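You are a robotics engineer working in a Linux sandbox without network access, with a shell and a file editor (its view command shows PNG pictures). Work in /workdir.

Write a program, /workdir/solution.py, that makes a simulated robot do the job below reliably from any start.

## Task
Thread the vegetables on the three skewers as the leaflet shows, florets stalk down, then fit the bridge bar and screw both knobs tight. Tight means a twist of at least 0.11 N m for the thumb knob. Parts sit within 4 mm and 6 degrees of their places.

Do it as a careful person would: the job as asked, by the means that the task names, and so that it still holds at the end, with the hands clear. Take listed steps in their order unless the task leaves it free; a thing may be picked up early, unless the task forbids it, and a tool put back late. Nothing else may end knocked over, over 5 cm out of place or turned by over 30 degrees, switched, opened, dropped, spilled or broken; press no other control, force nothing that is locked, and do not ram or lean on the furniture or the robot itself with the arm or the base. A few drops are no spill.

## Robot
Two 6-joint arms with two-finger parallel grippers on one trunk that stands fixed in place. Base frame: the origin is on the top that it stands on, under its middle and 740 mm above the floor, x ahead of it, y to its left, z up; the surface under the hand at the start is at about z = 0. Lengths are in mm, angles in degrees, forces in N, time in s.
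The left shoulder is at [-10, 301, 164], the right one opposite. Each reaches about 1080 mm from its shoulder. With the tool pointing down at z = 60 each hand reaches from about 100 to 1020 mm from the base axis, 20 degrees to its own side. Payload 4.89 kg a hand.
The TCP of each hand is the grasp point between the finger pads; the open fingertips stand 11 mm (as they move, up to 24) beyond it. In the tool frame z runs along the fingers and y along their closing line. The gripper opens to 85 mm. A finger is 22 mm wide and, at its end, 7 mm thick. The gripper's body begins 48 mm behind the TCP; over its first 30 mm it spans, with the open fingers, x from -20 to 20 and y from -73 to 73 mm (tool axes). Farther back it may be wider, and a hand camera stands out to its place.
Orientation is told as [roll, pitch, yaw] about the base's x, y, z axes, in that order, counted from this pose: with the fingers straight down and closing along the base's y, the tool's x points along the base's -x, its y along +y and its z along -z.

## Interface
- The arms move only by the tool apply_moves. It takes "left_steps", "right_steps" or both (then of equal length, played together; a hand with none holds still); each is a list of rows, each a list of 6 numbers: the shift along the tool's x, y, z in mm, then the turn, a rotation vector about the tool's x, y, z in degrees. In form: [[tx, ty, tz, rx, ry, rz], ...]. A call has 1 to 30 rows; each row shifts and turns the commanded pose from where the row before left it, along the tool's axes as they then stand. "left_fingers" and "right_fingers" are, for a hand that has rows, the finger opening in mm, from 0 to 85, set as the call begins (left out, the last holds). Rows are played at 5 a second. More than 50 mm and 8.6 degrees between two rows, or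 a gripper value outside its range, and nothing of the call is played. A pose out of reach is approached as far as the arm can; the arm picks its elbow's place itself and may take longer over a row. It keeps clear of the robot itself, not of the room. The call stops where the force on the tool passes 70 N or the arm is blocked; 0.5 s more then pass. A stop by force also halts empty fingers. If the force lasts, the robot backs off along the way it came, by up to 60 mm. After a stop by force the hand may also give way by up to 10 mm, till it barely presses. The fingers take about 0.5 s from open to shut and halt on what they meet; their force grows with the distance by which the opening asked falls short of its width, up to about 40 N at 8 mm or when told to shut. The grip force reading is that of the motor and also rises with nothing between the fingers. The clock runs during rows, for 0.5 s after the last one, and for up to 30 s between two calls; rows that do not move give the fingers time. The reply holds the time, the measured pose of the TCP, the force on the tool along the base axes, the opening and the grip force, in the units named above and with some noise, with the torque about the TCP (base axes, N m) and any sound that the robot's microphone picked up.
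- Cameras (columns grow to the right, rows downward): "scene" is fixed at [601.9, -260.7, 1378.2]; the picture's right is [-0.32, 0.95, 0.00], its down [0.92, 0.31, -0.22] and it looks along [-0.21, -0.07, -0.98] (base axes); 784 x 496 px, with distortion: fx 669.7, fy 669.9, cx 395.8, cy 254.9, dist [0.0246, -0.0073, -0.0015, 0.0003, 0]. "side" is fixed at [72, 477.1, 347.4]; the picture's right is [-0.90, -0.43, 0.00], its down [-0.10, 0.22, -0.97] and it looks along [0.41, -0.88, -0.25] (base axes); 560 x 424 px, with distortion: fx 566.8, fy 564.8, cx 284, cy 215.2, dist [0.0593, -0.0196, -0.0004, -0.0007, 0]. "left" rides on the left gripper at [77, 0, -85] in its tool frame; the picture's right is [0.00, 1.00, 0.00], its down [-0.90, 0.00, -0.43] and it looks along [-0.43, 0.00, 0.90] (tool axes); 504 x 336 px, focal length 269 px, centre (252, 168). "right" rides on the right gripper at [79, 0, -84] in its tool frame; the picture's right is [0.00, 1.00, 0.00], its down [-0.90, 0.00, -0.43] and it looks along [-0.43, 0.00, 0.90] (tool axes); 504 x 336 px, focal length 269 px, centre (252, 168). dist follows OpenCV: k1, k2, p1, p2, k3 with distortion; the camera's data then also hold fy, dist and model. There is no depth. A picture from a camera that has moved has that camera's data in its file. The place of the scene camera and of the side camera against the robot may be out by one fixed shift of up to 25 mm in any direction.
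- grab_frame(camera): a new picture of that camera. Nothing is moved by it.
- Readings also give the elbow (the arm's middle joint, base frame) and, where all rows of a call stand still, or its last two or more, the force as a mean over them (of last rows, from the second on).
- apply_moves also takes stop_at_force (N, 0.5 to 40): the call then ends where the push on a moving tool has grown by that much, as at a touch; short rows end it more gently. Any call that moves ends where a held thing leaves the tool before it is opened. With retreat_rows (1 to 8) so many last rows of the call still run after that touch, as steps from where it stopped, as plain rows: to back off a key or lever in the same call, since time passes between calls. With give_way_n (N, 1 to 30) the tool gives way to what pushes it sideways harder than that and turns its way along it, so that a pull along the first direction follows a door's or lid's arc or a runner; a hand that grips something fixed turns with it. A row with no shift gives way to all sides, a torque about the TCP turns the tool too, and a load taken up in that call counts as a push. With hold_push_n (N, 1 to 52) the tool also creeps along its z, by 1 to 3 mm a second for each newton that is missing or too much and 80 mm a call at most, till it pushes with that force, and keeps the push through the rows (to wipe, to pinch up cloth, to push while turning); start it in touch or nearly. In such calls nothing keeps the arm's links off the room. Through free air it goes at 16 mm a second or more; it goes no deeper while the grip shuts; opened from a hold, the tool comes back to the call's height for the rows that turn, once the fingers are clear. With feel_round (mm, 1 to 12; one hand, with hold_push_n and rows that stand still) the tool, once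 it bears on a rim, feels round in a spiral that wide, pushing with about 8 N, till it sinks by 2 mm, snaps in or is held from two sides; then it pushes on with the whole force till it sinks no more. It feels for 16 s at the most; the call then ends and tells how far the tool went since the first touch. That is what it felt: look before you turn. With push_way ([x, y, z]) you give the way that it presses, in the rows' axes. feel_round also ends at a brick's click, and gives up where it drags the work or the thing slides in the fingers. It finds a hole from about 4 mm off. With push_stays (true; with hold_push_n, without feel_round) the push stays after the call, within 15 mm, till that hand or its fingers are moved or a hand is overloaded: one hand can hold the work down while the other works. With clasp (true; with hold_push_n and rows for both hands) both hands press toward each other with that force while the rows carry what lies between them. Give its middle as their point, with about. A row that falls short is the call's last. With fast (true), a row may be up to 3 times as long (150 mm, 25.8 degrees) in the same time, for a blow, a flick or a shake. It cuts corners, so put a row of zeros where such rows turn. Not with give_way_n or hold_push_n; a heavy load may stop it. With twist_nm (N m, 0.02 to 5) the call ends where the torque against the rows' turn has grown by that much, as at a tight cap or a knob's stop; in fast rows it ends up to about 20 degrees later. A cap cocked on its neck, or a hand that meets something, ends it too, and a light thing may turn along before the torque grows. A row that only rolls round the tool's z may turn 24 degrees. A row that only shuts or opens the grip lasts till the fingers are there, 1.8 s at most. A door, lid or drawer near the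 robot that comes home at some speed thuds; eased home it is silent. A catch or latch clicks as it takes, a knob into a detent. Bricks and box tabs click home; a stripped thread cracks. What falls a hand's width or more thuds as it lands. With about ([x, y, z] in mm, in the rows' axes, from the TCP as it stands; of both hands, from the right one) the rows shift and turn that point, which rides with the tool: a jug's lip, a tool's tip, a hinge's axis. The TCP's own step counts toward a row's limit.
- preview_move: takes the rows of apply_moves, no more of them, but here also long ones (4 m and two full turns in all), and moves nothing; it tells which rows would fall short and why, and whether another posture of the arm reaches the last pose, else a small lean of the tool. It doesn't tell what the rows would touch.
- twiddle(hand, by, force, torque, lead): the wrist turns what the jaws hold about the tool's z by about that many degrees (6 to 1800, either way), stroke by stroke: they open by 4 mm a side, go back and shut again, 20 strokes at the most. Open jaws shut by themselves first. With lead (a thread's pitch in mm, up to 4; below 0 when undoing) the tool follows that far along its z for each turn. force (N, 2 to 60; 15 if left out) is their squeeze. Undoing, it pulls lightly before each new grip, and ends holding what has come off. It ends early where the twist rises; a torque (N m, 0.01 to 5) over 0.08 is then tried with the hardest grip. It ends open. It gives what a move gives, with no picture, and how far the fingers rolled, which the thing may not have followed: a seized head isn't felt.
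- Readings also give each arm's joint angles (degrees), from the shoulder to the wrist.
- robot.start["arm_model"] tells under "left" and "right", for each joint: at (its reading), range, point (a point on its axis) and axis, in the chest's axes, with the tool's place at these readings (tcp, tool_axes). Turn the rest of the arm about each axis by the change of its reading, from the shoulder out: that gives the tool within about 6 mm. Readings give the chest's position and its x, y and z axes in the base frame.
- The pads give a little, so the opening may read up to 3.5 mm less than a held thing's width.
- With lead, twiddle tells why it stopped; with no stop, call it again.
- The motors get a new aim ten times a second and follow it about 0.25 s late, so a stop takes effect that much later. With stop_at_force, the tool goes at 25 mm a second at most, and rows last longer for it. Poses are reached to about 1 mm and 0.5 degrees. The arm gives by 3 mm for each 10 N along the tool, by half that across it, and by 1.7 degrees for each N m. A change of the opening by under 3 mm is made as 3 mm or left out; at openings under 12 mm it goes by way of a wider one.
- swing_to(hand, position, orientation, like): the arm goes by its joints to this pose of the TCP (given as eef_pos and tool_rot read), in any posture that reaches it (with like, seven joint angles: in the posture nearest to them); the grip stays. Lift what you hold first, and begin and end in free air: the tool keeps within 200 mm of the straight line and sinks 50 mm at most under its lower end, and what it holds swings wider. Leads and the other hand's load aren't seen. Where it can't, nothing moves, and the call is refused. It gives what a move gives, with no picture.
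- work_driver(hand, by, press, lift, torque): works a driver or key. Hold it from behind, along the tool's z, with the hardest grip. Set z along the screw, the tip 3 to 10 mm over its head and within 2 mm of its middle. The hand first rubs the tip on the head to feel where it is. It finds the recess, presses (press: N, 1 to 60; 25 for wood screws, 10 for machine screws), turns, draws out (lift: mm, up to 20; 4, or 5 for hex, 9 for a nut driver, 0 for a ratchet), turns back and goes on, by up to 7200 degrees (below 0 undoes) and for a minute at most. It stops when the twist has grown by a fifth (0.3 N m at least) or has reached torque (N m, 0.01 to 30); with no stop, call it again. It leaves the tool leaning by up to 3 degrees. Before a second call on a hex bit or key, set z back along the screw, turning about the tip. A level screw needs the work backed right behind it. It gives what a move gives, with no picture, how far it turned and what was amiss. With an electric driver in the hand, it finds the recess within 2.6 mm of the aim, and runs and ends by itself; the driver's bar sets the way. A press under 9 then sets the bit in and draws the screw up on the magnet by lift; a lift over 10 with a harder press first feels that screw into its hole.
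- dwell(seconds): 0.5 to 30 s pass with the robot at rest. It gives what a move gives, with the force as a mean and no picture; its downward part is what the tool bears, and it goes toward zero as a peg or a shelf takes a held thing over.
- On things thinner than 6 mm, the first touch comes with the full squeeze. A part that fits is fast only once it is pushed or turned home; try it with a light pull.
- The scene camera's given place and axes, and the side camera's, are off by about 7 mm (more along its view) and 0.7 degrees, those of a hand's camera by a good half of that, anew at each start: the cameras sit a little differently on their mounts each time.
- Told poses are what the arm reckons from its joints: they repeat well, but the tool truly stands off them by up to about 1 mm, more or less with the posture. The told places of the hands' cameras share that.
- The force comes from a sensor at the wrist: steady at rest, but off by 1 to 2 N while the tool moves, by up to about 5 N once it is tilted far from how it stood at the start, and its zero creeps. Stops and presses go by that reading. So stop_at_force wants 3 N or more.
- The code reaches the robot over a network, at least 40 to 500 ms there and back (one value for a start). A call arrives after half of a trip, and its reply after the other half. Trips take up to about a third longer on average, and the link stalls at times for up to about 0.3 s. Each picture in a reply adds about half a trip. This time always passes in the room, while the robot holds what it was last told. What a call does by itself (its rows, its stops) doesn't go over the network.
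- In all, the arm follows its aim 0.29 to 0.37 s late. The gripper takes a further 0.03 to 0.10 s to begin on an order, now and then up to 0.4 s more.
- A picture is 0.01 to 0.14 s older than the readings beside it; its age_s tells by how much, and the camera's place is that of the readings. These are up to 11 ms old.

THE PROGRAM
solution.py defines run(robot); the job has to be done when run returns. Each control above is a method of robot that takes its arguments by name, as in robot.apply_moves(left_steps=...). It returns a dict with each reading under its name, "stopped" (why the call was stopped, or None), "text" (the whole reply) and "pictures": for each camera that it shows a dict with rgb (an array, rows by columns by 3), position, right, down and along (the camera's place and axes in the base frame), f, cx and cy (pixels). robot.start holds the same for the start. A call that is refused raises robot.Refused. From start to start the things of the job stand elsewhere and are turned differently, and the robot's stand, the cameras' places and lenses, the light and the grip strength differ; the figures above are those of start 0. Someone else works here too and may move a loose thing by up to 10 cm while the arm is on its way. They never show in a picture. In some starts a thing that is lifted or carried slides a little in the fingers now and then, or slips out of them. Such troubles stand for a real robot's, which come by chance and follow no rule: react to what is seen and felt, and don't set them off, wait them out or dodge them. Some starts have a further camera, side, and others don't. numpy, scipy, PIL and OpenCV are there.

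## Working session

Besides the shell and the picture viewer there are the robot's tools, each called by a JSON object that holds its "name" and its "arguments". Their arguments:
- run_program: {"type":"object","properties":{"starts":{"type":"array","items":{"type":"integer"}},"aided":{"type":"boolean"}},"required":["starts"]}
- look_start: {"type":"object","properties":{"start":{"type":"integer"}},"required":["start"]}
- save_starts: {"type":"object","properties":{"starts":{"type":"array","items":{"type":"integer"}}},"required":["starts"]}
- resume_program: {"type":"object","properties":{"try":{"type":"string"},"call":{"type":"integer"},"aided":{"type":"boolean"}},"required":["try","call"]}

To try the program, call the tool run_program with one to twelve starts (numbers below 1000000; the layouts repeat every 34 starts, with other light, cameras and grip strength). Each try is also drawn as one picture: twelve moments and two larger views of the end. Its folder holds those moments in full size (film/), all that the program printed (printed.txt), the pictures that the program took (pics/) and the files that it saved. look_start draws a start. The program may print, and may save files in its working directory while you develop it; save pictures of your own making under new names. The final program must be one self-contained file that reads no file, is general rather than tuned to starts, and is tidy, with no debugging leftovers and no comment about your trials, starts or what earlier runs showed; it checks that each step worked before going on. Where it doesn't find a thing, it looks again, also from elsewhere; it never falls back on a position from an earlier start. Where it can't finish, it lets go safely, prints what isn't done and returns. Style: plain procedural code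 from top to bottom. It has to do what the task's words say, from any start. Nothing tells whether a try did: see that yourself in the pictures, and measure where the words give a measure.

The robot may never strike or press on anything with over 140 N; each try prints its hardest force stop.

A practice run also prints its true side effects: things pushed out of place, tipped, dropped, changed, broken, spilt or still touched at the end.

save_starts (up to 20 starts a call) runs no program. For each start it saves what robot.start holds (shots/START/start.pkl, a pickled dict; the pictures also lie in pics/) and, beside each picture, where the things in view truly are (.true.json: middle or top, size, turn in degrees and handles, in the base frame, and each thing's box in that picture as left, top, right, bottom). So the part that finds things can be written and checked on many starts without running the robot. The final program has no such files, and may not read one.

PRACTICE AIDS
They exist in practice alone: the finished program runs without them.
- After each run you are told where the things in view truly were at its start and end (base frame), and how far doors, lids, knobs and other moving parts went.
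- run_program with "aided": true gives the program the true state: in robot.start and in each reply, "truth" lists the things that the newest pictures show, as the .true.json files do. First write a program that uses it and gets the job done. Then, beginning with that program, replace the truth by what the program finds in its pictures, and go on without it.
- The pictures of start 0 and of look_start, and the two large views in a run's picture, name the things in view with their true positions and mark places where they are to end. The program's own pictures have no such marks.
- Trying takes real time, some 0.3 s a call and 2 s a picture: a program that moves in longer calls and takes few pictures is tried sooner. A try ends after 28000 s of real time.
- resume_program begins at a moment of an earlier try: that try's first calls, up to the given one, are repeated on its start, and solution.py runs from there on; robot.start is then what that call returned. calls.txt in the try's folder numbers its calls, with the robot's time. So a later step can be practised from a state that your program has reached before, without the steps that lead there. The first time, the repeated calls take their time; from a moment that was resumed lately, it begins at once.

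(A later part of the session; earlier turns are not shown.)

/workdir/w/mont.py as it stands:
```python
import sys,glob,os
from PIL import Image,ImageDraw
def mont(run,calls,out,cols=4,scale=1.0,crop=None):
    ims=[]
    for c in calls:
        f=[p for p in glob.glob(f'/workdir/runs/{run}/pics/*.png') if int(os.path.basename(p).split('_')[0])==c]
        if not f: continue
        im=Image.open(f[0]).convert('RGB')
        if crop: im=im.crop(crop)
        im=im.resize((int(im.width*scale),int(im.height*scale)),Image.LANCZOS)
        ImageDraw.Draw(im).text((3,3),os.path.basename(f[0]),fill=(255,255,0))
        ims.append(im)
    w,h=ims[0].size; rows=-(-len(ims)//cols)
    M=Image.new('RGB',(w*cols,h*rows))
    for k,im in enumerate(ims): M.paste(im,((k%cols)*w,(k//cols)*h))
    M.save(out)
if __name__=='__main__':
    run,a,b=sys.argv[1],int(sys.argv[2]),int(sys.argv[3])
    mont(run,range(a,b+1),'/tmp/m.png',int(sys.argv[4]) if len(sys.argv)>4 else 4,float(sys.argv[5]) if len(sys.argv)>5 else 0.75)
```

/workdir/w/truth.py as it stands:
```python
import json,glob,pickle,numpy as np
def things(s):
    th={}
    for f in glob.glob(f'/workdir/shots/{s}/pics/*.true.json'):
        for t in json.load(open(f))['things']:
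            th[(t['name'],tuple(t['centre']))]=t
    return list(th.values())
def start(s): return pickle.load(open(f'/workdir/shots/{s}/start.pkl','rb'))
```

```bash
cd /workdir && cat src/i_thread.py src/j_job.py
```

```text
# ---------------------------------------------------------------- threading

THREAD_PITCH = 1.0
TIGHT = 0.11
STROKE = 90
ASIDES = [(0, 0, 0), (1, 0, 0), (-1, 0, 0), (0, 1, 0), (0, -1, 0), (0, 0, 0.8), (0, 0, -0.8),
          (1.2, 1.2, 0), (-1.2, -1.2, 0), (1.2, -1.2, 0), (-1.2, 1.2, 0), (0, 0, 0)]
OFFSETS = np.stack(np.meshgrid(*[np.arange(-6.0, 6.1, 0.3)] * 2), -1)


def on_skewer(cell, index, z, spin=0.0):
    """A part's pose on a skewer, with its middle at this height and turned by so much against the stand."""
    return make_pose(skewer_foot(cell["stand"], index) + z * UP, cell["stand"][:3, :3] @ turn(spin * UP))


def seat_height(cell, kind, index):
    """The height of the part's middle when it is home."""
    return stack_top(cell, index) + HEIGHT["bar"] * (kind == "knob") + HEIGHT[kind] / 2


def plan_threading(cell, hand, kind, grip, index):
    """The ways to bring the held part down a skewer, as (its turn against the stand, its lowest height), best first."""
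    askew = np.degrees(np.arccos(np.clip(-grip[2, 2], -1, 1)))
    if askew > {"knob": 4.0, "bar": 31.0}.get(kind, MOST_LEAN + 3):
        return []
    spins = np.arange(0, 360, {"bar": 180, "pepper": 90}.get(kind, 15))
    above = SKEWER_TOP + HEIGHT[kind] / 2
    palm = (np.linalg.inv(grip) @ [0, 0, PALM + 5, 1])[2] / max(grip[2, 2] ** 2, 0.3)
    lowest = max(seat_height(cell, kind, index), SKEWER_TOP - palm) + np.array([0, 12, 25]) * (kind != "knob")
    heights = np.r_[np.minimum(lowest, above), above, above + 35]
    tools = np.array([[on_skewer(cell, index, z, spin) for z in heights] for spin in spins]) @ np.linalg.inv(grip)
    room = feasible(dict(cell, bar_on=False), hand, tools, WIDTH[kind] + 10, spare=index)
    plans = [(3 * abs(np.sin(np.radians(spin))) + 2 * level + 0.2 * max(8 - left[level:].min(), 0)
              + abs(solve_joints(cell, hand, tool[3])[0][0, 5]) / 120, spin, heights[level])
             for spin, left, tool in zip(spins, room, tools) for level in range(3) if left[level:].min() > -1]
    return [plan[1:] for plan in sorted(plans)]


def sight_skewer(cell, index, spin):
    """Measures the stand from above the skewer, checks the part's seat in the fingers, and holds the part ready."""
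    hold = cell["hold"]
    hand, kind, load = hold["hand"], hold["kind"], load_balls(hold["kind"], hold["grip"])
    for _ in range(3):
        before = cell["stand"]
        ready = on_skewer(cell, index, SKEWER_TOP + HEIGHT[kind] / 2 + 30, spin) @ np.linalg.inv(hold["grip"])
        across = unit(ready[:3, 1] * [1, 1, 0])
        upright = make_pose(ready[:3, 3] + 20 * np.cross(across, -UP), np.c_[np.cross(across, -UP), across, -UP])
        if not any(holds(cell) and travel(cell, hand, pose, load=load) for pose in (upright, ready)) or not holds(cell):
            return False
        view = look(cell, hand)
        hold["slid"] = slide_seen(cell, view) > 3.5
        if hold["slid"]:
            return False
        blot_out(view["free"], view, corners_of(kind, view["tool"] @ hold["grip"]))
        if not measure_stand(cell, [view]):
            view = look_at(cell, hand, before[:3, 3], 380, slant=10, fingers=None, load=load)
            if view is None or not measure_stand(cell, [view]):
                return False
        if distance(before, cell["stand"]) < 15 and abs(heading(before) - heading(cell["stand"])) < 10:
            near = distance(pose_of(cell, hand), ready) < 25 and alike(pose_of(cell, hand), ready)
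            return near or travel(cell, hand, ready, load=load)
    return False


def expected_offset(cell, hand, tool):
    """How far from its measured place a hole should find the tip, by where the earlier ones did. One share of
    that is taken to be fixed in the room, the other to turn with the tool."""
    def shares(pose):
        return np.c_[np.eye(2), unit(pose[:2, :2].T).T]

    slopes = np.vstack([1.2 * np.eye(4)] + [shares(pose) for pose, _ in cell["entries"][hand]])
    offsets = np.hstack([np.zeros(4)] + [offset for _, offset in cell["entries"][hand]])
    return shares(tool) @ np.linalg.lstsq(slopes, offsets, rcond=None)[0]


def next_offset(kind, expected, misses):
    """Where to try next. A miss (x, y, depth) sinks the deeper, the nearer the pointed tip was to the hole's middle."""
    belief = np.exp(-np.hypot(np.linalg.norm(OFFSETS - expected, axis=-1), 0.5) / 1.3)
    if misses:
        off = np.linalg.norm(OFFSETS[..., None, :] - np.array(misses)[:, :2], axis=-1)
        rest = np.array(misses)[:, 2] - 0.85 * np.maximum((3.0 if kind == "knob" else 3.6) - off, 0)
        flat = (rest.sum(-1, keepdims=True) + 0.25 * 0.5) / (len(misses) + 0.25)
        belief *= np.prod((1 + ((rest - flat) / 0.8) ** 2) ** -2 * (ramp(off, 0.5, 1.3) + 0.03), axis=-1)
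        belief *= np.exp(-(flat[..., 0] - 0.5) ** 2 / 3)
    return OFFSETS.reshape(-1, 2)[np.argmax(ndimage.gaussian_filter(belief, 2))]


def peck(cell, hand, aim):
    """Comes down gently on the skewer's tip at this tool pose, and goes on a little where the hole takes the tip."""
    stopped = move_straight(cell, hand, shifted(aim, 3.5 * UP), 4, stop_at_force=4)
    if not stopped and distance(pose_of(cell, hand), aim) > 0.35:
        stopped = move_straight(cell, hand, shifted(aim, 2.5 * UP), 4, stop_at_force=4)
    if not stopped:
        move_straight(cell, hand, shifted(aim, -7 * UP), 0.8, stop_at_force=3.2)


def slide_down(cell, hand, z, force):
    tool = pose_of(cell, hand)
    return move_straight(cell, hand, shifted(tool, (z - tool[2, 3]) * UP), 3.5, stop_at_force=force, give_way_n=3)


def guide_home(cell, hand, z, slack):
    """Takes the part down the skewer; where it catches on the way, eases it off and tries a little aside."""
    first = pose_of(cell, hand)
    for x, y, spin in ASIDES:
        if not slide_down(cell, hand, z, 8) or pose_of(cell, hand)[2, 3] < z + slack:
            return
        lift(cell, hand, 2 * UP)
        place = [first[0, 3] + x, first[1, 3] + y, pose_of(cell, hand)[2, 3]]
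        move_straight(cell, hand, make_pose(place, turn(spin * UP) @ first[:3, :3]))


def enter(cell, index, spin, lowest, pecks):
    """Feels for the skewer's tip round its measured place and guides the held part down. Returns whether it is on."""
    hold, misses = cell["hold"], []
    hand, kind = hold["hand"], hold["kind"]
    heights = np.array([[SKEWER_TOP + HEIGHT[kind] / 2], [lowest]])
    touching, deepest = on_skewer(cell, index, heights, spin) @ np.linalg.inv(hold["grip"])
    expected = expected_offset(cell, hand, touching)
    if move_straight(cell, hand, shifted(touching, np.r_[expected, 14]), 12, stop_at_force=8):
        return False
    for _ in range(pecks):
        peck(cell, hand, shifted(touching, np.r_[next_offset(kind, expected, misses), 0]))
        tool = pose_of(cell, hand)
        offset = (tool - touching)[:3, 3] * [1, 1, -1]
        if holds(cell) and offset[2] > 4.5:
            if kind != "knob":
                slide_down(cell, hand, touching[2, 3] - 14, 6)
            hold["slid"] = slide_seen(cell, look(cell, hand)) > 5
        depth = touching[2, 3] - pose_of(cell, hand)[2, 3]
        if holds(cell) and not hold["slid"] and depth > (4.5 if kind == "knob" else 11):
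            cell["entries"][hand].append((touching, np.clip(offset[:2], -3, 3)))
            if kind != "knob":
                guide_home(cell, hand, deepest[2, 3], 2.5 if kind == "bar" else 12)
            return True
        misses.append(offset)
        lift(cell, hand, (max(depth, 0) + 4) * UP)
        if depth < -2:
            hold["grip"] = np.linalg.inv(tool) @ shifted(tool @ hold["grip"], depth * UP)
        if depth < -2 or hold["slid"] or not holds(cell):
            break
    return False


def let_go(cell, hand):
    """Opens the fingers a little and draws them up, clear of the skewers."""
    set_fingers(cell, hand, opening_of(cell, hand) + 10)
    lift(cell, hand, (SKEWER_TOP + 62 - pose_of(cell, hand)[2, 3]) * UP, 15)


def turn_knob(cell, hand):
    """Screws the knob between the fingers down till its twist first rises."""
    for _ in range(5):
        try:
            cell["reading"] = cell["robot"].twiddle(hand=hand, by=720, lead=THREAD_PITCH, torque=1.5 * TIGHT)
        except cell["robot"].Refused:
            return
        if cell["reading"]["stopped"]:
            return


def twists(cell, hand):
    """Rolls the tool on in small steps, and returns the twist against it after each. Ends once that stays high."""
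    felt = []
    while len(felt) < STROKE // 4 and (len(felt) < 14 or np.mean(felt[-6:]) < 2.5 * TIGHT):
        play(cell, hand, [[0, 0, 0, 0, 0, 4]])
        felt.append(cell["reading"][hand + "_torque"][2])
    return np.array(felt)


def tighten(cell, hand, tool):
    """Turns the knob on till it bears well over the twist asked for: in one stroke by far, or else in several in a row.
    The twist is taken as a mean, as it swings when the fingers ride over the knob's lobes.
    Returns the number of strokes in which the knob gave way, or None if it didn't come tight."""
    borne, gave = 0.0, 0
    for _ in range(10):
        move_straight(cell, hand, make_pose(tool[:3, 3], turn(STROKE / 2 * UP) @ tool[:3, :3]))
        play(cell, hand, [STILL] * 5, 0)
        felt = twists(cell, hand)
        set_fingers(cell, hand, 42)
        first, last = felt[:12].mean(), felt[-12:].mean()
        gave += min(first, last) < 1.2 * TIGHT
        borne = borne + last if last > 1.2 * TIGHT else 0.0
        if borne > 3.2 * TIGHT:
            return gave
        if felt.max() < 0.6 * TIGHT:
            turn_knob(cell, hand)
    return None


def try_knob(cell, index):
    """Takes hold of a knob on its skewer and tightens it. Returns in how many strokes it gave way, or None."""
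    grip, z = plain_grip("knob"), seat_height(cell, "knob", index)
    for hand in (cell["hand"], OTHER[cell["hand"]]):
        spins = [spin for spin, _ in plan_threading(as_if_parked(cell, OTHER[hand]), hand, "knob", grip, index)]
        spins = [spin for spin in spins
                 if all((spin + more) % 360 in spins for more in range(-STROKE // 2, STROKE // 2 + 1, 15))]
        for spin in spins[:9:3]:
            above = on_skewer(cell, index, z + 50, spin) @ np.linalg.inv(grip)
            if use_hand(cell, hand) and travel(cell, hand, above, 45) and measure_stand(cell, [look(cell, hand)]):
                tool = on_skewer(cell, index, z + 0.5, spin) @ np.linalg.inv(grip)
                tool = shifted(tool, np.r_[expected_offset(cell, hand, tool), 0])
                blocked = (move_straight(cell, hand, shifted(tool, 30 * UP))
                           or move_straight(cell, hand, tool, 4, stop_at_force=5))
                gave = None if blocked else tighten(cell, hand, tool)
                let_go(cell, hand)
                if not blocked:
                    return gave
    return None


def tighten_knobs(cell, indices):
    """The stacks settle under the bar, and tightening one knob eases the other. So the knobs are taken in turn
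    till one that is found still tight follows one that was left tight."""
    for visit, index in enumerate(indices * 3):
        gave = try_knob(cell, index)
        if gave is None:
            cell["tight"].discard(index)
        else:
            cell["tight"] = {index} if gave or visit < len(indices) else cell["tight"] | {index}
        if cell["tight"] == set(indices):
            return


def seen_on_skewer(cell, kind, index, view):
    """Whether the view shows a part of this kind at its place on the skewer, by its colour and its edges."""
    seat = on_skewer(cell, index, seat_height(cell, kind, index))
    fits = [fit_shape(kind, seat @ make_pose([0, 0, 0], way), [view], [0.5, 0.5, 1.5, 1, 1, 10], (6, 4, 3, 3))
            for way in next(lying_ways(kind))]
    pose, scores = max(fits, key=lambda fit: fit[1]["all"])
    radius = {"corn": 18.0, "bar": 8.0, "knob": 8.0}.get(kind, 12.0)
    pixels = project(view, carry(pose, rings((radius, min(HEIGHT[kind] / 2, 11)))))
    colour = sample(view["maps"]["metal" if kind == "bar" else kind] * view["free"], pixels).mean()
    return min(colour, scores["all"]) > 0.3


def thread(cell, index):
    """Puts the held part on a skewer and lets go of it there. Returns whether it did."""
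    hold = cell["hold"]
    hand, kind = hold["hand"], hold["kind"]
    for pecks in (7, 7, 12):
        for spin, lowest in plan_threading(cell, hand, kind, hold["grip"], index)[:9:3]:
            if not hold["slid"] and sight_skewer(cell, index, spin):
                break
        else:
            return False
        if enter(cell, index, spin, lowest, pecks):
            if kind == "knob":
                turn_knob(cell, hand)
            let_go(cell, hand)
            return True
        lift(cell, hand, 25 * UP)
    return False


# ---------------------------------------------------------------- the job

def next_part(cell, kind, search):
    """The likeliest loose part of this kind that has not been tried too often; those seen for sure come first."""
    parts = [part for part in cell["parts"]
             if part["kind"] == kind and len(part["hands failed"]) <= search + 4 * part["sure"]]
    return min(parts, default=None, key=lambda part: (doubt(cell, part["pose"], part["score"] + part["sure"])
                                                      + 200 * len(part["hands failed"])))


def fetch(cell, part, index):
    """Gets the part into the hand that suits it best. Returns whether it did."""
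    for _ in range(2):
        hand = choose_hand(cell, part, index)
        views = examine(cell, hand, part) if use_hand(cell, hand) else None
        part["sure"] = views is not None
        as_planned = tilt(part["pose"]) < 5 and part["kind"] != "pepper"
        if views is None or as_planned or choose_hand(cell, part, index) == hand:
            break
    if views and take(cell, hand, part, index, views):
        return True
    part["hands failed"].append(hand)
    look_round(cell, part["kind"], part["pose"][:3, 3])
    return False


def shows_threaded(cell, kind, index, felt):
    """Looks whether a part sits on the skewer: one view must show it where it was felt to go on, else two."""
    hand, view = cell["hand"], look(cell, cell["hand"])
    first = seen_on_skewer(cell, kind, index, view)
    if first and felt:
        return True
    top = skewer_foot(cell["stand"], index) + stack_top(cell, index) * UP
    other = look_at(cell, hand, top, 240, [view], slant=18)
    if other is None or not measure_stand(cell, [view, other]):
        return felt
    return (any if felt else all)(seen_on_skewer(cell, kind, index, each) for each in (view, other))


def fit_part(cell, kind, index):
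    """Gets one part of this kind onto the skewer. Returns whether it is there."""
    cell["set down by"] = []
    for search, attempt in itertools.product(range(4), range(9)):
        if search and not attempt:
            survey(cell, search)
        part = next_part(cell, kind, search // 2)
        if part is not None and fetch(cell, part, index):
            hand = cell["hand"]
            threaded = holds(cell) and not wants_new_grip(cell) and thread(cell, index)
            if holds(cell):
                put_down(cell, index)
            if holds(cell):
                return False
            place, cell["hold"] = pose_of(cell, hand)[:3, 3], None
            over_skewer = np.linalg.norm(place[:2] - skewer_foot(cell["stand"], index)[:2]) < 45
            if (threaded or over_skewer) and shows_threaded(cell, kind, index, threaded):
                return True
            look_round(cell, kind, place)
    return False


def do_job(cell):
    """Goes through the leaflet's steps, and stops at the first that fails."""
    if not any(survey(cell, again) for again in range(3)):
        return
    for layer in LAYERS:
        for index, kind in enumerate(layer):
            if not fit_part(cell, kind, index):
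                return
            cell["stacks"][index].append(kind)
    cell["bar_on"] = fit_part(cell, "bar", 1)
    if cell["bar_on"]:
        tighten_knobs(cell, [index for index in (0, 2) if fit_part(cell, "knob", index)])


def stand_back(cell):
    """Sets down what a hand may still hold, and takes the hand away."""
    hand = cell["hand"]
    if holds(cell):
        tool = pose_of(cell, hand)
        move_straight(cell, hand, shifted(tool, -tool[2, 3] * UP), 5, stop_at_force=4)
        let_go(cell, hand)
    if hand:
        park(cell, hand)


def run(robot):
    """Does the job, takes the hands clear, and tells what isn't done."""
    cell = begin(robot)
    try:
        do_job(cell)
    except (robot.Refused, ValueError) as trouble:
        print(f"Stopped early: {trouble}")
    stand_back(cell)
    undone = [f"{kind} in layer {number + 1} of the {SKEWERS[index]} skewer" for number, layer in enumerate(LAYERS)
              for index, kind in enumerate(layer) if len(cell["stacks"][index]) <= number]
    undone += ["bridge bar"] * (not cell["bar_on"])
    undone += [f"{SKEWERS[index]} knob" for index in (0, 2) if index not in cell["tight"]]
    print("Not done: " + ", ".join(undone) if undone else "Done: all threaded, the bar is on and both knobs are tight.")
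```

```bash
cd /workdir && cat w/z_dev.py w/x_drop.py w/t_plan2.py w/ed.py; cat src/g_survey.py
```

```text
# ======== DEV LOGGING (not part of the final program)
import pickle,time,functools
np.set_printoptions(precision=1,suppress=True,linewidth=200)
T0=time.time();LOG=dict(views=[],truth=None,notes=[]);STACK=[];CELL=[None];TRUTH=[None]
KIND={'corn':'corn','pepp':'pepper','cour':'courgette','core':'floret','thum':'knob','brid':'bar','roas':'stand'}
def _near(kind,p):
    c=[t for t in TRUTH[0] or [] if KIND.get(t['name'][:4])==kind]
    if not c: return ''
    t=min(c,key=lambda t:np.linalg.norm(np.array(t['centre'])-p));e=np.array(p)-t['centre']
    return ' err %s true tilt %s yaw %s'%(e,t['tilt'],t['yaw'])
_LF=open('log.txt','w')
def _say(*a): print('%4d %4d'%(CELL[0]['reading']['t'],time.time()-T0),' '*len(STACK),*a,flush=True,file=_LF)
def look(cell,hand):
    r=cell['robot'].grab_frame(camera=hand);TRUTH[0]=r.get('truth')
    v=make_view(cell,hand,r['pictures'][hand])
    LOG['views'].append(dict({a:b for a,b in v.items() if a in('hand','raw','told','f','middle','tool','opening','arms')},tag='/'.join(STACK),all=r.get('truth'),t=cell['reading']['t'],
        stacks=[list(s) for s in cell['stacks']],stand=cell['stand'],hold=dict(cell['hold']) if cell['hold'] else None,job=LOG.get('job')))
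    v['n']=len(LOG['views'])-1
    return v
def _wrap(name,after=None,before=None):
    f=globals()[name]
    def g(*a,**k):
        if before: before(*a,**k)
        STACK.append(name)
        try: r=f(*a,**k)
        finally: STACK.pop()
        if after:
            s=after(r,*a,**k)
            if s: _say(name,s)
        return r
    globals()[name]=g
def _p(P): return '%s tilt %.1f yaw %.1f'%(P[:3,3],tilt(P),heading(P))
def _g(G): return '%s askew %.1f'%(G[:3,3],np.degrees(np.arctan2(-G[0,2],-G[2,2])))
def _rd(cell,h): r=cell['reading'];return 'w %s %sN F %s'%(r[h+'_gripper_width'],r[h+'_grip_force'],r[h+'_wrist_force'])
_wrap('survey',lambda r,cell,*a:'%s wall %s leaflets %s parts %s'%(r,cell['side_wall'],np.array(cell['leaflets']).round().tolist(),{k:sum(p['kind']==k for p in cell['parts']) for k in HEIGHT}))
_wrap('learn_camera',lambda r,cell,h:'%s %s %s %s'%(h,r,cell['camera_error'][h][:3,3],turn_between(np.eye(3),cell['camera_error'][h][:3,:3]).round(2).tolist()))
_wrap('fit_stand',lambda r,*a:LOG.setdefault('sc',[]).append(round(r[1],2)))
_wrap('measure_stand',lambda r,cell,v:str(LOG.pop('sc'))+('%s'%_p(cell['stand'])+_near('stand',cell['stand'][:3,3]+62*UP) if r else 'FAILED')+' v%s'%v[-1].get('n'))
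_wrap('measure_part',lambda r,kind,rough,v:'%s %s score %.2f v%s'%(kind,_p(r[0]),r[1],[x.get('n') for x in v])+_near(kind,r[0][:3,3]))
_wrap('fit_part',lambda r,cell,kind,i:'' if r else 'FAILED',lambda cell,kind,i:(LOG.update(job=(kind,i)),_say('=== %s on %d'%(kind,i))))
_wrap('take',lambda r,cell,h,part,i,v:'%s %s %s'%(h,'ok '+_g(cell['hold']['grip']) if r else 'FAILED %s'%_p(part['pose']),_rd(cell,h)))
_wrap('examine',lambda r,cell,h,part:'' if r else 'NOT THERE %s'%part['pose'][:3,3])
_wrap('drag',lambda r,cell,h,part:'%s to %s'%(h,part['pose'][:3,3]))
_wrap('slide_seen',lambda r,cell,v:'%.1f of %d v%s'%(r,sum(len(e[0]) for e in cell['hold']['edges']),v['n'])+_near(cell['hold']['kind'],(v['tool']@cell['hold']['grip'])[:3,3]))
_wrap('enter',lambda r,cell,i,spin,lo,pr:'%s spin %s aim %s %s'%(r,spin,LOG.pop('exp',''),' '.join(LOG.pop('pecks',[]))))
_wrap('seen_on_skewer',lambda r,cell,kind,i,v:'%s v%s'%(r,v.get('n'))+_near(kind,on_skewer(cell,i,seat_height(cell,kind,i))[:3,3]))
_wrap('way_up',lambda r,cell,h,p,v:'tilt %.0f -> %.0f'%(tilt(p),tilt(r)));_wrap('shows_hole',lambda r,p,v:'%s facing %.2f v%s'%(r,facing(p,v),v.get('n')));_wrap('wants_new_grip',lambda r,cell:'True' if r else '')
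_wrap('put_down',lambda r,cell,i:'%s'%pose_of(cell,cell['hand'])[:3,3])
_wrap('look_round',lambda r,cell,kind,p:'%s'%[(q['pose'][:2,3].round().tolist(),round(float(q['score']),2),len(q['hands failed'])) for q in sorted(cell['parts'],key=lambda q:doubt(cell,q['pose'],q['score'])) if q['kind']==kind][:3])
_wrap('sight_skewer',lambda r,*a:'' if r else 'FAILED');_wrap('try_knob',lambda r,*a:'%s'%r);_wrap('shows_threaded');_wrap('peck');_wrap('expected_offset',lambda r,*a:LOG.update(exp=r));_wrap('slide_down')
def _yaws(cell,h):
    if not TRUTH[0]: return ''
    T=cell['robot'].grab_frame(camera=h).get('truth') or []
    return [(t['centre'][:2] if t['name'][0]=='r' else '',t['yaw']) for t in T if t['name'][:4] in('thum','roas')]
_wrap('twists',lambda r,cell,h:'4 %s %s'%(' '.join('%.2f'%x for x in r),_yaws(cell,h)))
_agrees=robot_agrees
def robot_agrees(cell,hand,poses):
    r=_agrees(cell,hand,poses)
    if not r: _say('refused',STACK[-1:],hand,poses[-1][:3,3])
    return r
_play=play
def play(cell,hand,rows,fingers=None,**o):
    if STACK and STACK[-1]=='peck': d0=((pose_of(cell,hand)@cell['hold']['grip'])[:3,3]-skewer_foot(cell['stand'],LOG['job'][1]))@cell['stand'][:3,:3]
    r=_play(cell,hand,rows,fingers,**o)
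    if STACK and STACK[-1]=='peck' and o.get('stop_at_force')==3.2:
        P=pose_of(cell,hand)@cell['hold']['grip'];i=LOG['job'][1];d=(P[:3,3]-skewer_foot(cell['stand'],i))
        LOG.setdefault('pecks',[]).append('(%.1f,%.1f)%.1f'%(d[0],d[1],SKEWER_TOP+HEIGHT[cell['hold']['kind']]/2-d[2]))
    elif STACK and STACK[-1]=='slide_down':
        if r: _say('down to',(pose_of(cell,hand)@cell['hold']['grip'])[:3,3],_rd(cell,hand),(r or '')[:60])
    elif r or STACK[-1:]==['drag']: _say('STOP',STACK[-1:],pose_of(cell,hand)[:3,3],_rd(cell,hand),(r or '')[:140])
    x=[(a,b) for a,b in cell['reading'].items() if not a.startswith(('left','right','chest','stopped')) and a not in('text','truth','pictures','t','head pan, tilt')]
    if x: _say('EXTRA',STACK[-1:],x)
    return r
_begin=begin
def begin(robot):
    cell=CELL[0]=_begin(robot);LOG['truth']=robot.start.get('truth')
    for v in cell['survey']: LOG['views'].append(dict({a:b for a,b in v.items() if a in('hand','raw','told','f','middle','tool','opening','arms')},tag='start'))
    def f(_f=robot.twiddle,**k):
        r=_f(**k);h=k['hand'];_say('twiddle',r.get('fingers rolled'),r[h+'_eef_pos'],r[h+'_torque'],r['stopped'],r.get('heard',''));return r
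    robot.twiddle=f
    return cell
_run=run
def run(robot):
    t0=time.time()
    try: _run(robot)
    finally:
        c=CELL[0];LOG['cell']={k:c[k] for k in c if k not in('robot','survey','chart')};LOG['cell']['reading']={k:v for k,v in c['reading'].items() if k not in('pictures',)}
        pickle.dump(LOG,open('views.pkl','wb'));print('real %d s cpu %d s'%(time.time()-t0,time.process_time()))
        

_way_up,_thread,_enter=way_up,thread,enter
X=dict(lie=0,drop=False,dry=False,n=0)
def _true(kind,p):
    c=[t for t in TRUTH[0] or [] if KIND.get(t['name'][:4])==kind]
    return min(c,key=lambda t:np.linalg.norm(np.array(t['centre'])-p),default=None)
def way_up(cell,hand,pose,views):
    r=_way_up(cell,hand,pose,views);t=_true('knob',pose[:3,3])
    _say('TRUE knob',t and (t['centre'],t['tilt']),'found tilt %.0f'%tilt(r))
    if X['lie']>0:
        X['lie']=0 if tilt(r)>150 else X['lie']-1
        if X['lie']: return r@TURNED_OVER
    return r
def thread(cell,index):
    h=cell['hold']
    if X['dry'] and plan_threading(cell,h['hand'],h['kind'],h['grip'],index):
        put_down(cell,index);look_round(cell,'knob',pose_of(cell,h['hand'])[:3,3]);cell['hold']=None;raise StopIteration
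    return _thread(cell,index)
def enter(cell,index,spin,lowest,pecks):
    if X['drop']:
        X['drop']=False;hand=cell['hold']['hand'];d=X['dice']
        by=cell['stand'][:3,:3]@np.array([[1,d.choice([-1,1]),-1][index]*d.uniform(18,30),d.choice([-1,1])*d.uniform(10,22),-10])
        lift(cell,hand,by);set_fingers(cell,hand,opening_of(cell,hand)+15);_say('DROPPED',by);return False
    return _enter(cell,index,spin,lowest,pecks)
_fetch=fetch
def fetch(cell,part,index):
    X['n']+=1
    if X['n']>10: raise SystemExit('gave up')
    return _fetch(cell,part,index)
def do_job(cell):
    if not survey(cell,0): return
    X['dice']=np.random.default_rng(int(abs(cell['stand'][1,3])*10))
    try:
        X.update(lie=5,dry=True,n=-4)
        try: fit_part(cell,'knob',0)
        except StopIteration: print('knob righted after',X['n']+4)
        X.update(lie=0,dry=False)
        for number,layer in enumerate(LAYERS):
            for index,kind in enumerate(layer):
                X.update(n=0,drop=number>=1)
                ok=fit_part(cell,kind,index);print(kind,index,ok,X['n'])
                if not ok: return
                cell['stacks'][index].append(kind)
    except SystemExit as e: print(e,LOG['job'])
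_begin2=begin
def begin(robot):
    if robot.start['t']<5: return _begin2(robot)
    print({k:v for k,v in robot.start.items() if k in('t','stopped','text')})
    now=robot.start;robot.start=pickle.load(open('/workdir/shots/204/start.pkl','rb'));cell=_begin2(robot);cell['reading']=now
    cell['hand']='left';set_fingers(cell,'left',39);lift(cell,'left',70*UP)
    cell.update(stand=make_pose([352,-418,0],turn(-101*UP)),bar_on=True,stacks=[[l[i] for l in LAYERS] for i in range(3)])
    def job(cell):
        cell.update(side_wall=-838,leaflets=[(530,-653,-227)])
        _say('survey',survey(cell,0));X['n']=-5
        if fit_part(cell,'knob',2): tighten_knobs(cell,[0,2])
    globals()['do_job']=job
    return cell
from ds import *
import time
from truth import things,start
LF={15:(535,-350),16:(519,-400),17:(529,-345),25:(539,-350),28:(542,-353),30:(540,-455),31:(529,-335),33:(533,-330),21:(513,-357),6:(513,-402),20:(518,-774)}
def mkcell(s):
    st=start(s);T=things(s)
    S=[t for t in T if t['name']=='roasting stand'][0]
    nom=min((-140,-240,-440,-540),key=lambda n:abs(n-S['centre'][1]))
    cell=dict(reading=st,shoulder={'left':np.array([60.,420,164]),'right':np.array([60.,-420,164])},far_wall=740,side_wall=nom-398,leaflets=[(LF.get(s,(532,))[0]-2,LF.get(s,(0,nom-210))[1]-3,LF.get(s,(0,nom-210))[1]+423),(570,nom+510,nom+960)],stacks=[[],[],[]],bar_on=False,
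      stand=make_pose(S['centre'][:2]+[0],turn([0,0,S['yaw']%180-180])),parts=[],hand=None,hold=None,chart=dict(wood=np.ones(MAP.shape[:2]),white=np.zeros(MAP.shape[:2])))
    cell['shoulder']={h:np.add(st["arm_model"][h]["point"][0], st["chest position"]) for h in SIDE}
    cell["mount"] = {hand: np.linalg.inv(pose_of(cell, hand)) @ camera_pose(st["pictures"][hand]) for hand in SIDE}
    for t in T:
        k=KIND.get(t['name'][:4])
        if k and k!='stand': cell['parts'].append(dict(kind=k,pose=make_pose(t['centre'],turn([0,0,t['yaw']])@turn([t['tilt'],0,0])),score=1,sure=False,**{'hands failed':[]}))
    return as_if_parked(as_if_parked(cell,'left'),'right'),T
if __name__=='__main__':
  for s in map(int,sys.argv[1:]):
    cell,T=mkcell(s);t0=time.process_time();out=[]
    for p in cell['parts']:
        k=p['kind'];idx=1 if k=='bar' else 0
        c={}
        if os.environ.get('HARD') and p['pose'][0,3]<520: continue
        for h in SIDE:
            pl=plan_grasps(cell,h,k,p['pose'],idx);c[h]=round(float(pl[0][0]),1) if pl else None
        if min(v if v is not None else 99 for v in c.values())>2: out.append((k,p['pose'][:2,3].astype(int).tolist(),int(round(tilt(p['pose']))),c['left'],c['right']))
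    th={h:[len(plan_threading(cell,h,k,make_pose([0,0,fingertip(WIDTH[k])-GRIP_DEPTH[k]],TOOL_DOWN),i)) for k,i in(('pepper',0),('pepper',2),('bar',1),('knob',0),('knob',2))] for h in SIDE}
    print(s,cell['stand'][:2,3].astype(int),'%.1fs'%(time.process_time()-t0),out,flush=True)
s=path=None
def edit(p):
    global s,path
    save();path='/workdir/'+p;s=open(path).read()
def save():
    if path: open(path,'w').write(s)
def sub(a,b,new):
    global s
    i=s.index(a);j=s.index(b,i) if b else len(s)
    s=s[:i]+new+s[j:]
def rep(a,b):
    global s
    assert a in s,a
    s=s.replace(a,b)
import atexit;atexit.register(save)
# ---------------------------------------------------------------- looking round

CALIBRATION_POSES = ((0, -10, 0, 250), (0, -5, -55, 230), (22, 0, -20, 210),
                     (0, 20, 0, 200), (-22, 0, 20, 210), (0, -5, 55, 230))


def begin(robot):
    """The record of all that is known of the robot, the room and the job, as at the start."""
    start = robot.start
    cell = {"robot": robot, "reading": start, "hand": None, "hold": None, "set down by": [], "parts": [],
            "stand": None, "stacks": [[], [], []], "bar_on": False, "tight": set(),
            "calibrated": set(), "camera_error": {hand: np.eye(4) for hand in SIDE},
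            "entries": {hand: [] for hand in SIDE},
            "shoulder": {hand: np.add(start["arm_model"][hand]["point"][0], start["chest position"]) for hand in SIDE},
            "gains": {hand: colour_gains([start["pictures"][hand]["rgb"]]) for hand in SIDE}}
    cell["mount"] = {hand: np.linalg.inv(pose_of(cell, hand)) @ camera_pose(start["pictures"][hand]) for hand in SIDE}
    cell["survey"] = [make_view(cell, hand, start["pictures"][hand]) for hand in SIDE]
    links = arm_links(cell, "right", joints_of(cell, "right"))[1]
    cell["arm_extent"] = min(min(end[0, 1], other_end[0, 1]) - radius for end, other_end, radius in links)
    measure_room(cell)
    return cell


def take_over(cell, hand):
    """Gives this hand the table, with the other arm out of its way."""
    if not (park(cell, OTHER[hand]) or park(cell, hand) and park(cell, OTHER[hand])):
        return False
    cell["hand"] = hand
    return True


def scan(cell, hand, targets, away, slant):
    """Views of those of these places that the hand can get a look at."""
    views = []
    for target in targets:
        view = look_at(cell, hand, np.array(target, float), away, slant=slant)
        if view is not None:
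            views.append(view)
    return views


def learn_camera(cell, hand):
    """Looks at the stand with the hand turned several ways, to learn its camera's place and colours."""
    views = []
    for roll, pitch, yaw, z in CALIBRATION_POSES:
        place = cell["stand"][:3, 3] + [-pitch - 20, -2 * roll, z]
        if travel(cell, hand, make_pose(place, tool_axes(roll, pitch, 0) @ turn(yaw * UP)), 85):
            views.append(look(cell, hand))
    own = views + [view for view in cell["survey"] if view["hand"] == hand]
    cell["gains"][hand] = colour_gains([view["raw"] for view in own])
    return calibrate(cell, hand, own) and measure_stand(cell, views)


def use_hand(cell, hand):
    return take_over(cell, hand) and (hand in cell["calibrated"] or learn_camera(cell, hand))


def survey(cell, again=0):
    """Looks over the table from the left to the wall, each time from other places, and notes all that it shows."""
    views, y = [], 250.0 - 70 * (again % 3)
    columns = [(470, 200), (560, 330, 140), (400, 130, 600)][again % 3]
    while True:
        hand = "left" if y > -470 and (y > -250 or cell["side_wall"] > -700) else "right"
        if take_over(cell, hand):
            row = scan(cell, hand, [(x, y, 0) for x in columns], 330 if again else 400, 20 if again else 10)
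            views, cell["survey"], columns = views + row, cell["survey"] + row, columns[::-1]
            measure_room(cell)
        if y < cell["side_wall"] + 130:
            break
        y = max(y - 240, cell["side_wall"] + 100)
    stands = [pose for pose, score in candidates(top_view(cell, views), "stand")[:1] if score > 0.45] if views else []
    if not stands:
        return False
    if cell["stand"] is None or distance(cell["stand"], stands[0]) > 20:
        cell["stand"] = stands[0]
    if not use_hand(cell, "left" if cell["stand"][1, 3] > -330 else "right"):
        return False
    measure_room(cell)
    cell["chart"] = top_view(cell, views)
    note_parts(cell, cell["chart"], HEIGHT)
    return True


def look_round(cell, kind, place):
    """Looks from two sides for a part that was moved or dropped near this place."""
    views = []
    for away in (340, 300):
        view = look_at(cell, cell["hand"], place * [1, 1, 0], away, views, slant=18)
        views += [view] if view else []
    if views:
        measure_stand(cell, views)
        note_parts(cell, top_view(cell, views), [kind])
```

```bash
cd /workdir && cp -r src w/src_v10 && cd w && sed -i 's/parts=\[\],hand=None,hold=None,/parts=[],hand=None,hold=None,**{"set down by":[]},/' t_plan2.py && cat ds.py | head -30 && (time python3 t_plan2.py $(seq 0 16) > /tmp/p_old_a.txt & python3 t_plan2.py $(seq 17 33) > /tmp/p_old_b.txt; wait); cat /tmp/p_old_a.txt /tmp/p_old_b.txt | cut -c1-330
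```

```text
import sys,pickle,glob,os
sys.path.insert(0,'/workdir/w')
from mont import mont
for f in sorted(glob.glob('/workdir/src/[a-y]_*.py')): exec(compile(open(f).read(),f,'exec'))
def load(run):
    D=pickle.load(open(glob.glob(f'/workdir/runs/{run}*/views.pkl')[0],'rb'))
    V=D['views']
    cell=dict(shoulder={'left':np.array([60.,420,164]),'right':np.array([60.,-420,164])},stacks=[[],[],[]],bar_on=False,stand=None,calibrated=set(),camera_error={h:np.eye(4) for h in SIDE})
    cell['gains']={h:colour_gains([v['raw'] for v in V if v['hand']==h and v['tag'] in('start','survey')]) for h in SIDE}
    for v in V: develop(cell,v)
    return cell,V,D['truth']
def bgr(v): return np.clip(v['rgb'][...,::-1],0,255).astype('u1').copy()
def crop(v,c,r=45,k=2,im=None):
    u=project(v,np.array(c,float))
    return cv2.resize(cv2.getRectSubPix(bgr(v) if im is None else im,(2*r,2*r),(float(u[0]-.5),float(u[1]-.5))),None,fx=k,fy=k,interpolation=cv2.INTER_CUBIC)
def loadc(run):
    f=f'/workdir/w/cal_{run}.pkl'
    cell,V,T=load(run)
    if not os.path.exists(f):
        for h in SIDE:
            vs=[v for v in V if v['hand']==h]
            if len(vs)>3: calibrate(cell,h,vs)
        pickle.dump(cell['camera_error'],open(f,'wb'))
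    cell['camera_error']=pickle.load(open(f,'rb'));cell['calibrated']=set(SIDE)
    for v in V: develop(cell,v)
    return cell,V,T
def ortho(v,pose,xr,yr,z=0,k=4):
    X,Y=np.meshgrid(np.arange(xr[0],xr[1],1/k)+.5/k,np.arange(yr[0],yr[1],1/k)+.5/k)
    P=carry(pose,np.stack([X,Y,0*X+z],-1).reshape(-1,3)).reshape(X.shape+(3,))
    u=project(v,P).astype('f4')-.5
0 [ 353 -418] 19.0s [('pepper', [163, -565], 0, None, 5.1), ('courgette', [186, -502], 0, 5.1, 4.1)]
1 [ 361 -169] 20.3s [('floret', [566, -439], 0, 3.7, 5.0), ('knob', [205, -415], 0, 9.7, 12.3)]
2 [ 359 -118] 19.1s [('floret', [532, -428], 0, 2.4, 4.5), ('pepper', [464, -480], 0, 5.1, 11.0)]
3 [ 345 -155] 21.0s [('courgette', [103, 1], 0, 8.7, 8.7), ('floret', [249, -436], 56, 6.9, 21.5), ('floret', [400, -482], 0, 2.4, 5.0)]
4 [ 368 -140] 19.5s [('pepper', [549, -393], 0, 9.1, None), ('courgette', [109, 62], 0, 3.9, 3.9), ('pepper', [191, -436], 0, 4.0, None), ('knob', [146, -32], 0, 9.6, 9.6)]
5 [ 296 -193] 18.1s [('courgette', [132, 10], 0, 4.6, 4.6), ('floret', [164, -380], 0, 5.4, 8.3), ('knob', [120, -53], 0, 11.2, 11.2)]
6 [ 382 -125] 19.9s [('pepper', [462, -491], 0, 5.1, 9.1), ('floret', [466, -279], 56, 4.2, 4.2), ('floret', [261, -470], 56, 3.3, 2.8), ('knob', [360, -481], 0, 11.2, 13.8)]
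7 [ 350 -244] 17.8s [('pepper', [148, -545], 0, None, 5.1), ('floret', [401, -582], 0, None, 2.4)]
8 [ 368 -140] 20.3s [('floret', [537, -461], 0, 3.6, 5.2)]
9 [ 390 -155] 19.3s [('floret', [529, -475], 0, 3.6, 5.0), ('pepper', [339, -482], 0, 3.6, 7.5)]
10 [ 385 -553] 17.4s [('courgette', [124, -262], 0, 3.9, 3.9), ('floret', [186, -495], 0, 3.6, 2.8), ('corn', [257, -451], 0, 3.9, 2.1), ('pepper', [655, -773], 0, None, None), ('pepper', [291, -882], 0, None, 2.1), ('knob', [202, -608], 0, 16.2, 5.9)]
11 [ 339 -130] 18.3s [('corn', [103, -53], 0, 5.1, 5.9), ('floret', [565, -441], 0, 4.2, 5.1)]
12 [ 368 -140] 22.2s [('corn', [124, -23], 0, 5.1, 5.1), ('floret', [547, -452], 0, 3.6, 5.1)]
13 [ 368 -540] 17.0s [('pepper', [147, -608], 0, None, 2.7), ('courgette', [223, -358], 0, 2.4, 2.4), ('knob', [231, -488], 0, 11.2, 11.2)]
14 [ 361 -255] 21.5s [('pepper', [151, -506], 0, None, None), ('courgette', [135, 40], 0, 3.9, 3.9), ('pepper', [365, -599], 0, None, 4.7), ('floret', [547, -531], 0, None, 2.4)]
15 [ 331 -119] 20.5s [('pepper', [161, -344], 0, 2.7, 5.9), ('floret', [605, -474], 0, 11.9, 7.6)]
16 [ 343 -160] 22.3s [('floret', [561, -493], 0, 11.0, None), ('floret', [327, -486], 0, 2.4, 5.0), ('knob', [215, -439], 0, 11.2, 13.8)]
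17 [ 361 -141] 22.3s [('floret', [596, -373], 0, None, None), ('floret', [406, -492], 0, 2.4, 5.0)]
18 [ 368 -240] 20.7s [('pepper', [177, -521], 0, None, 3.9), ('floret', [502, -553], 0, None, 2.4), ('pepper', [370, -582], 0, None, 2.1), ('pepper', [194, -418], 0, 3.9, 5.1)]
19 [ 326 -118] 17.8s [('floret', [309, -459], 56, 6.9, 13.4), ('floret', [403, -492], 0, 2.4, 5.0)]
20 [ 368 -540] 16.4s [('pepper', [189, -557], 0, None, 4.2), ('knob', [210, -493], 0, 12.3, 11.2)]
21 [ 376 -139] 19.5s [('courgette', [598, 111], 0, 3.4, 5.5), ('pepper', [560, -491], 0, None, 8.7), ('pepper', [468, -485], 0, 5.4, None), ('floret', [200, -440], 0, 2.5, 6.1)]
22 [ 374 -152] 18.3s [('pepper', [373, -478], 0, 3.9, 7.5), ('floret', [546, -387], 0, None, None), ('corn', [153, 14], 0, 2.4, 2.5), ('bar', [452, -110], 0, 3.6, 3.6)]
23 [ 360 -144] 22.1s [('knob', [147, -326], 0, 9.3, 12.3)]
24 [ 368 -140] 19.9s [('pepper', [408, -473], 0, 3.9, 7.5), ('floret', [508, -411], 0, 2.4, 3.2), ('knob', [100, -54], 0, 12.3, 13.4)]
25 [ 331 -138] 21.1s [('corn', [144, 25], 0, 3.7, 3.7), ('pepper', [290, -488], 0, 5.5, None), ('pepper', [557, -432], 0, None, 8.9), ('knob', [555, -487], 0, 15.5, 13.8)]
26 [ 351 -143] 19.2s []
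27 [ 373 -154] 19.2s [('pepper', [535, -411], 0, 5.9, 9.0), ('floret', [278, -497], 0, 2.4, 6.6)]
28 [ 368 -140] 20.7s [('pepper', [420, -487], 0, 5.1, 11.8), ('floret', [581, -443], 0, 5.5, 6.9)]
29 [ 379 -115] 20.1s [('courgette', [100, -75], 0, 3.9, 5.6), ('floret', [209, -462], 0, 2.5, 5.6), ('floret', [423, -469], 0, 2.4, 5.0)]
30 [ 372 -226] 19.7s [('pepper', [550, -582], 0, None, 7.1), ('floret', [371, -365], 56, 5.2, 6.2), ('pepper', [603, -509], 0, None, None), ('floret', [142, -500], 0, None, 9.8)]
31 [ 332 -164] 20.0s [('floret', [567, -420], 0, 3.8, 11.1), ('floret', [428, -486], 0, 2.4, 5.0)]
32 [ 353 -146] 23.0s [('pepper', [246, -475], 0, 5.0, None), ('knob', [142, -22], 0, 11.2, 11.2)]
33 [ 338 -163] 22.1s [('pepper', [261, -470], 0, 3.5, None), ('floret', [562, -407], 0, 4.1, 3.4), ('knob', [361, -498], 0, 11.2, 13.8)]
real	5m36.921s
user	5m0.481s
sys	0m33.748s
```

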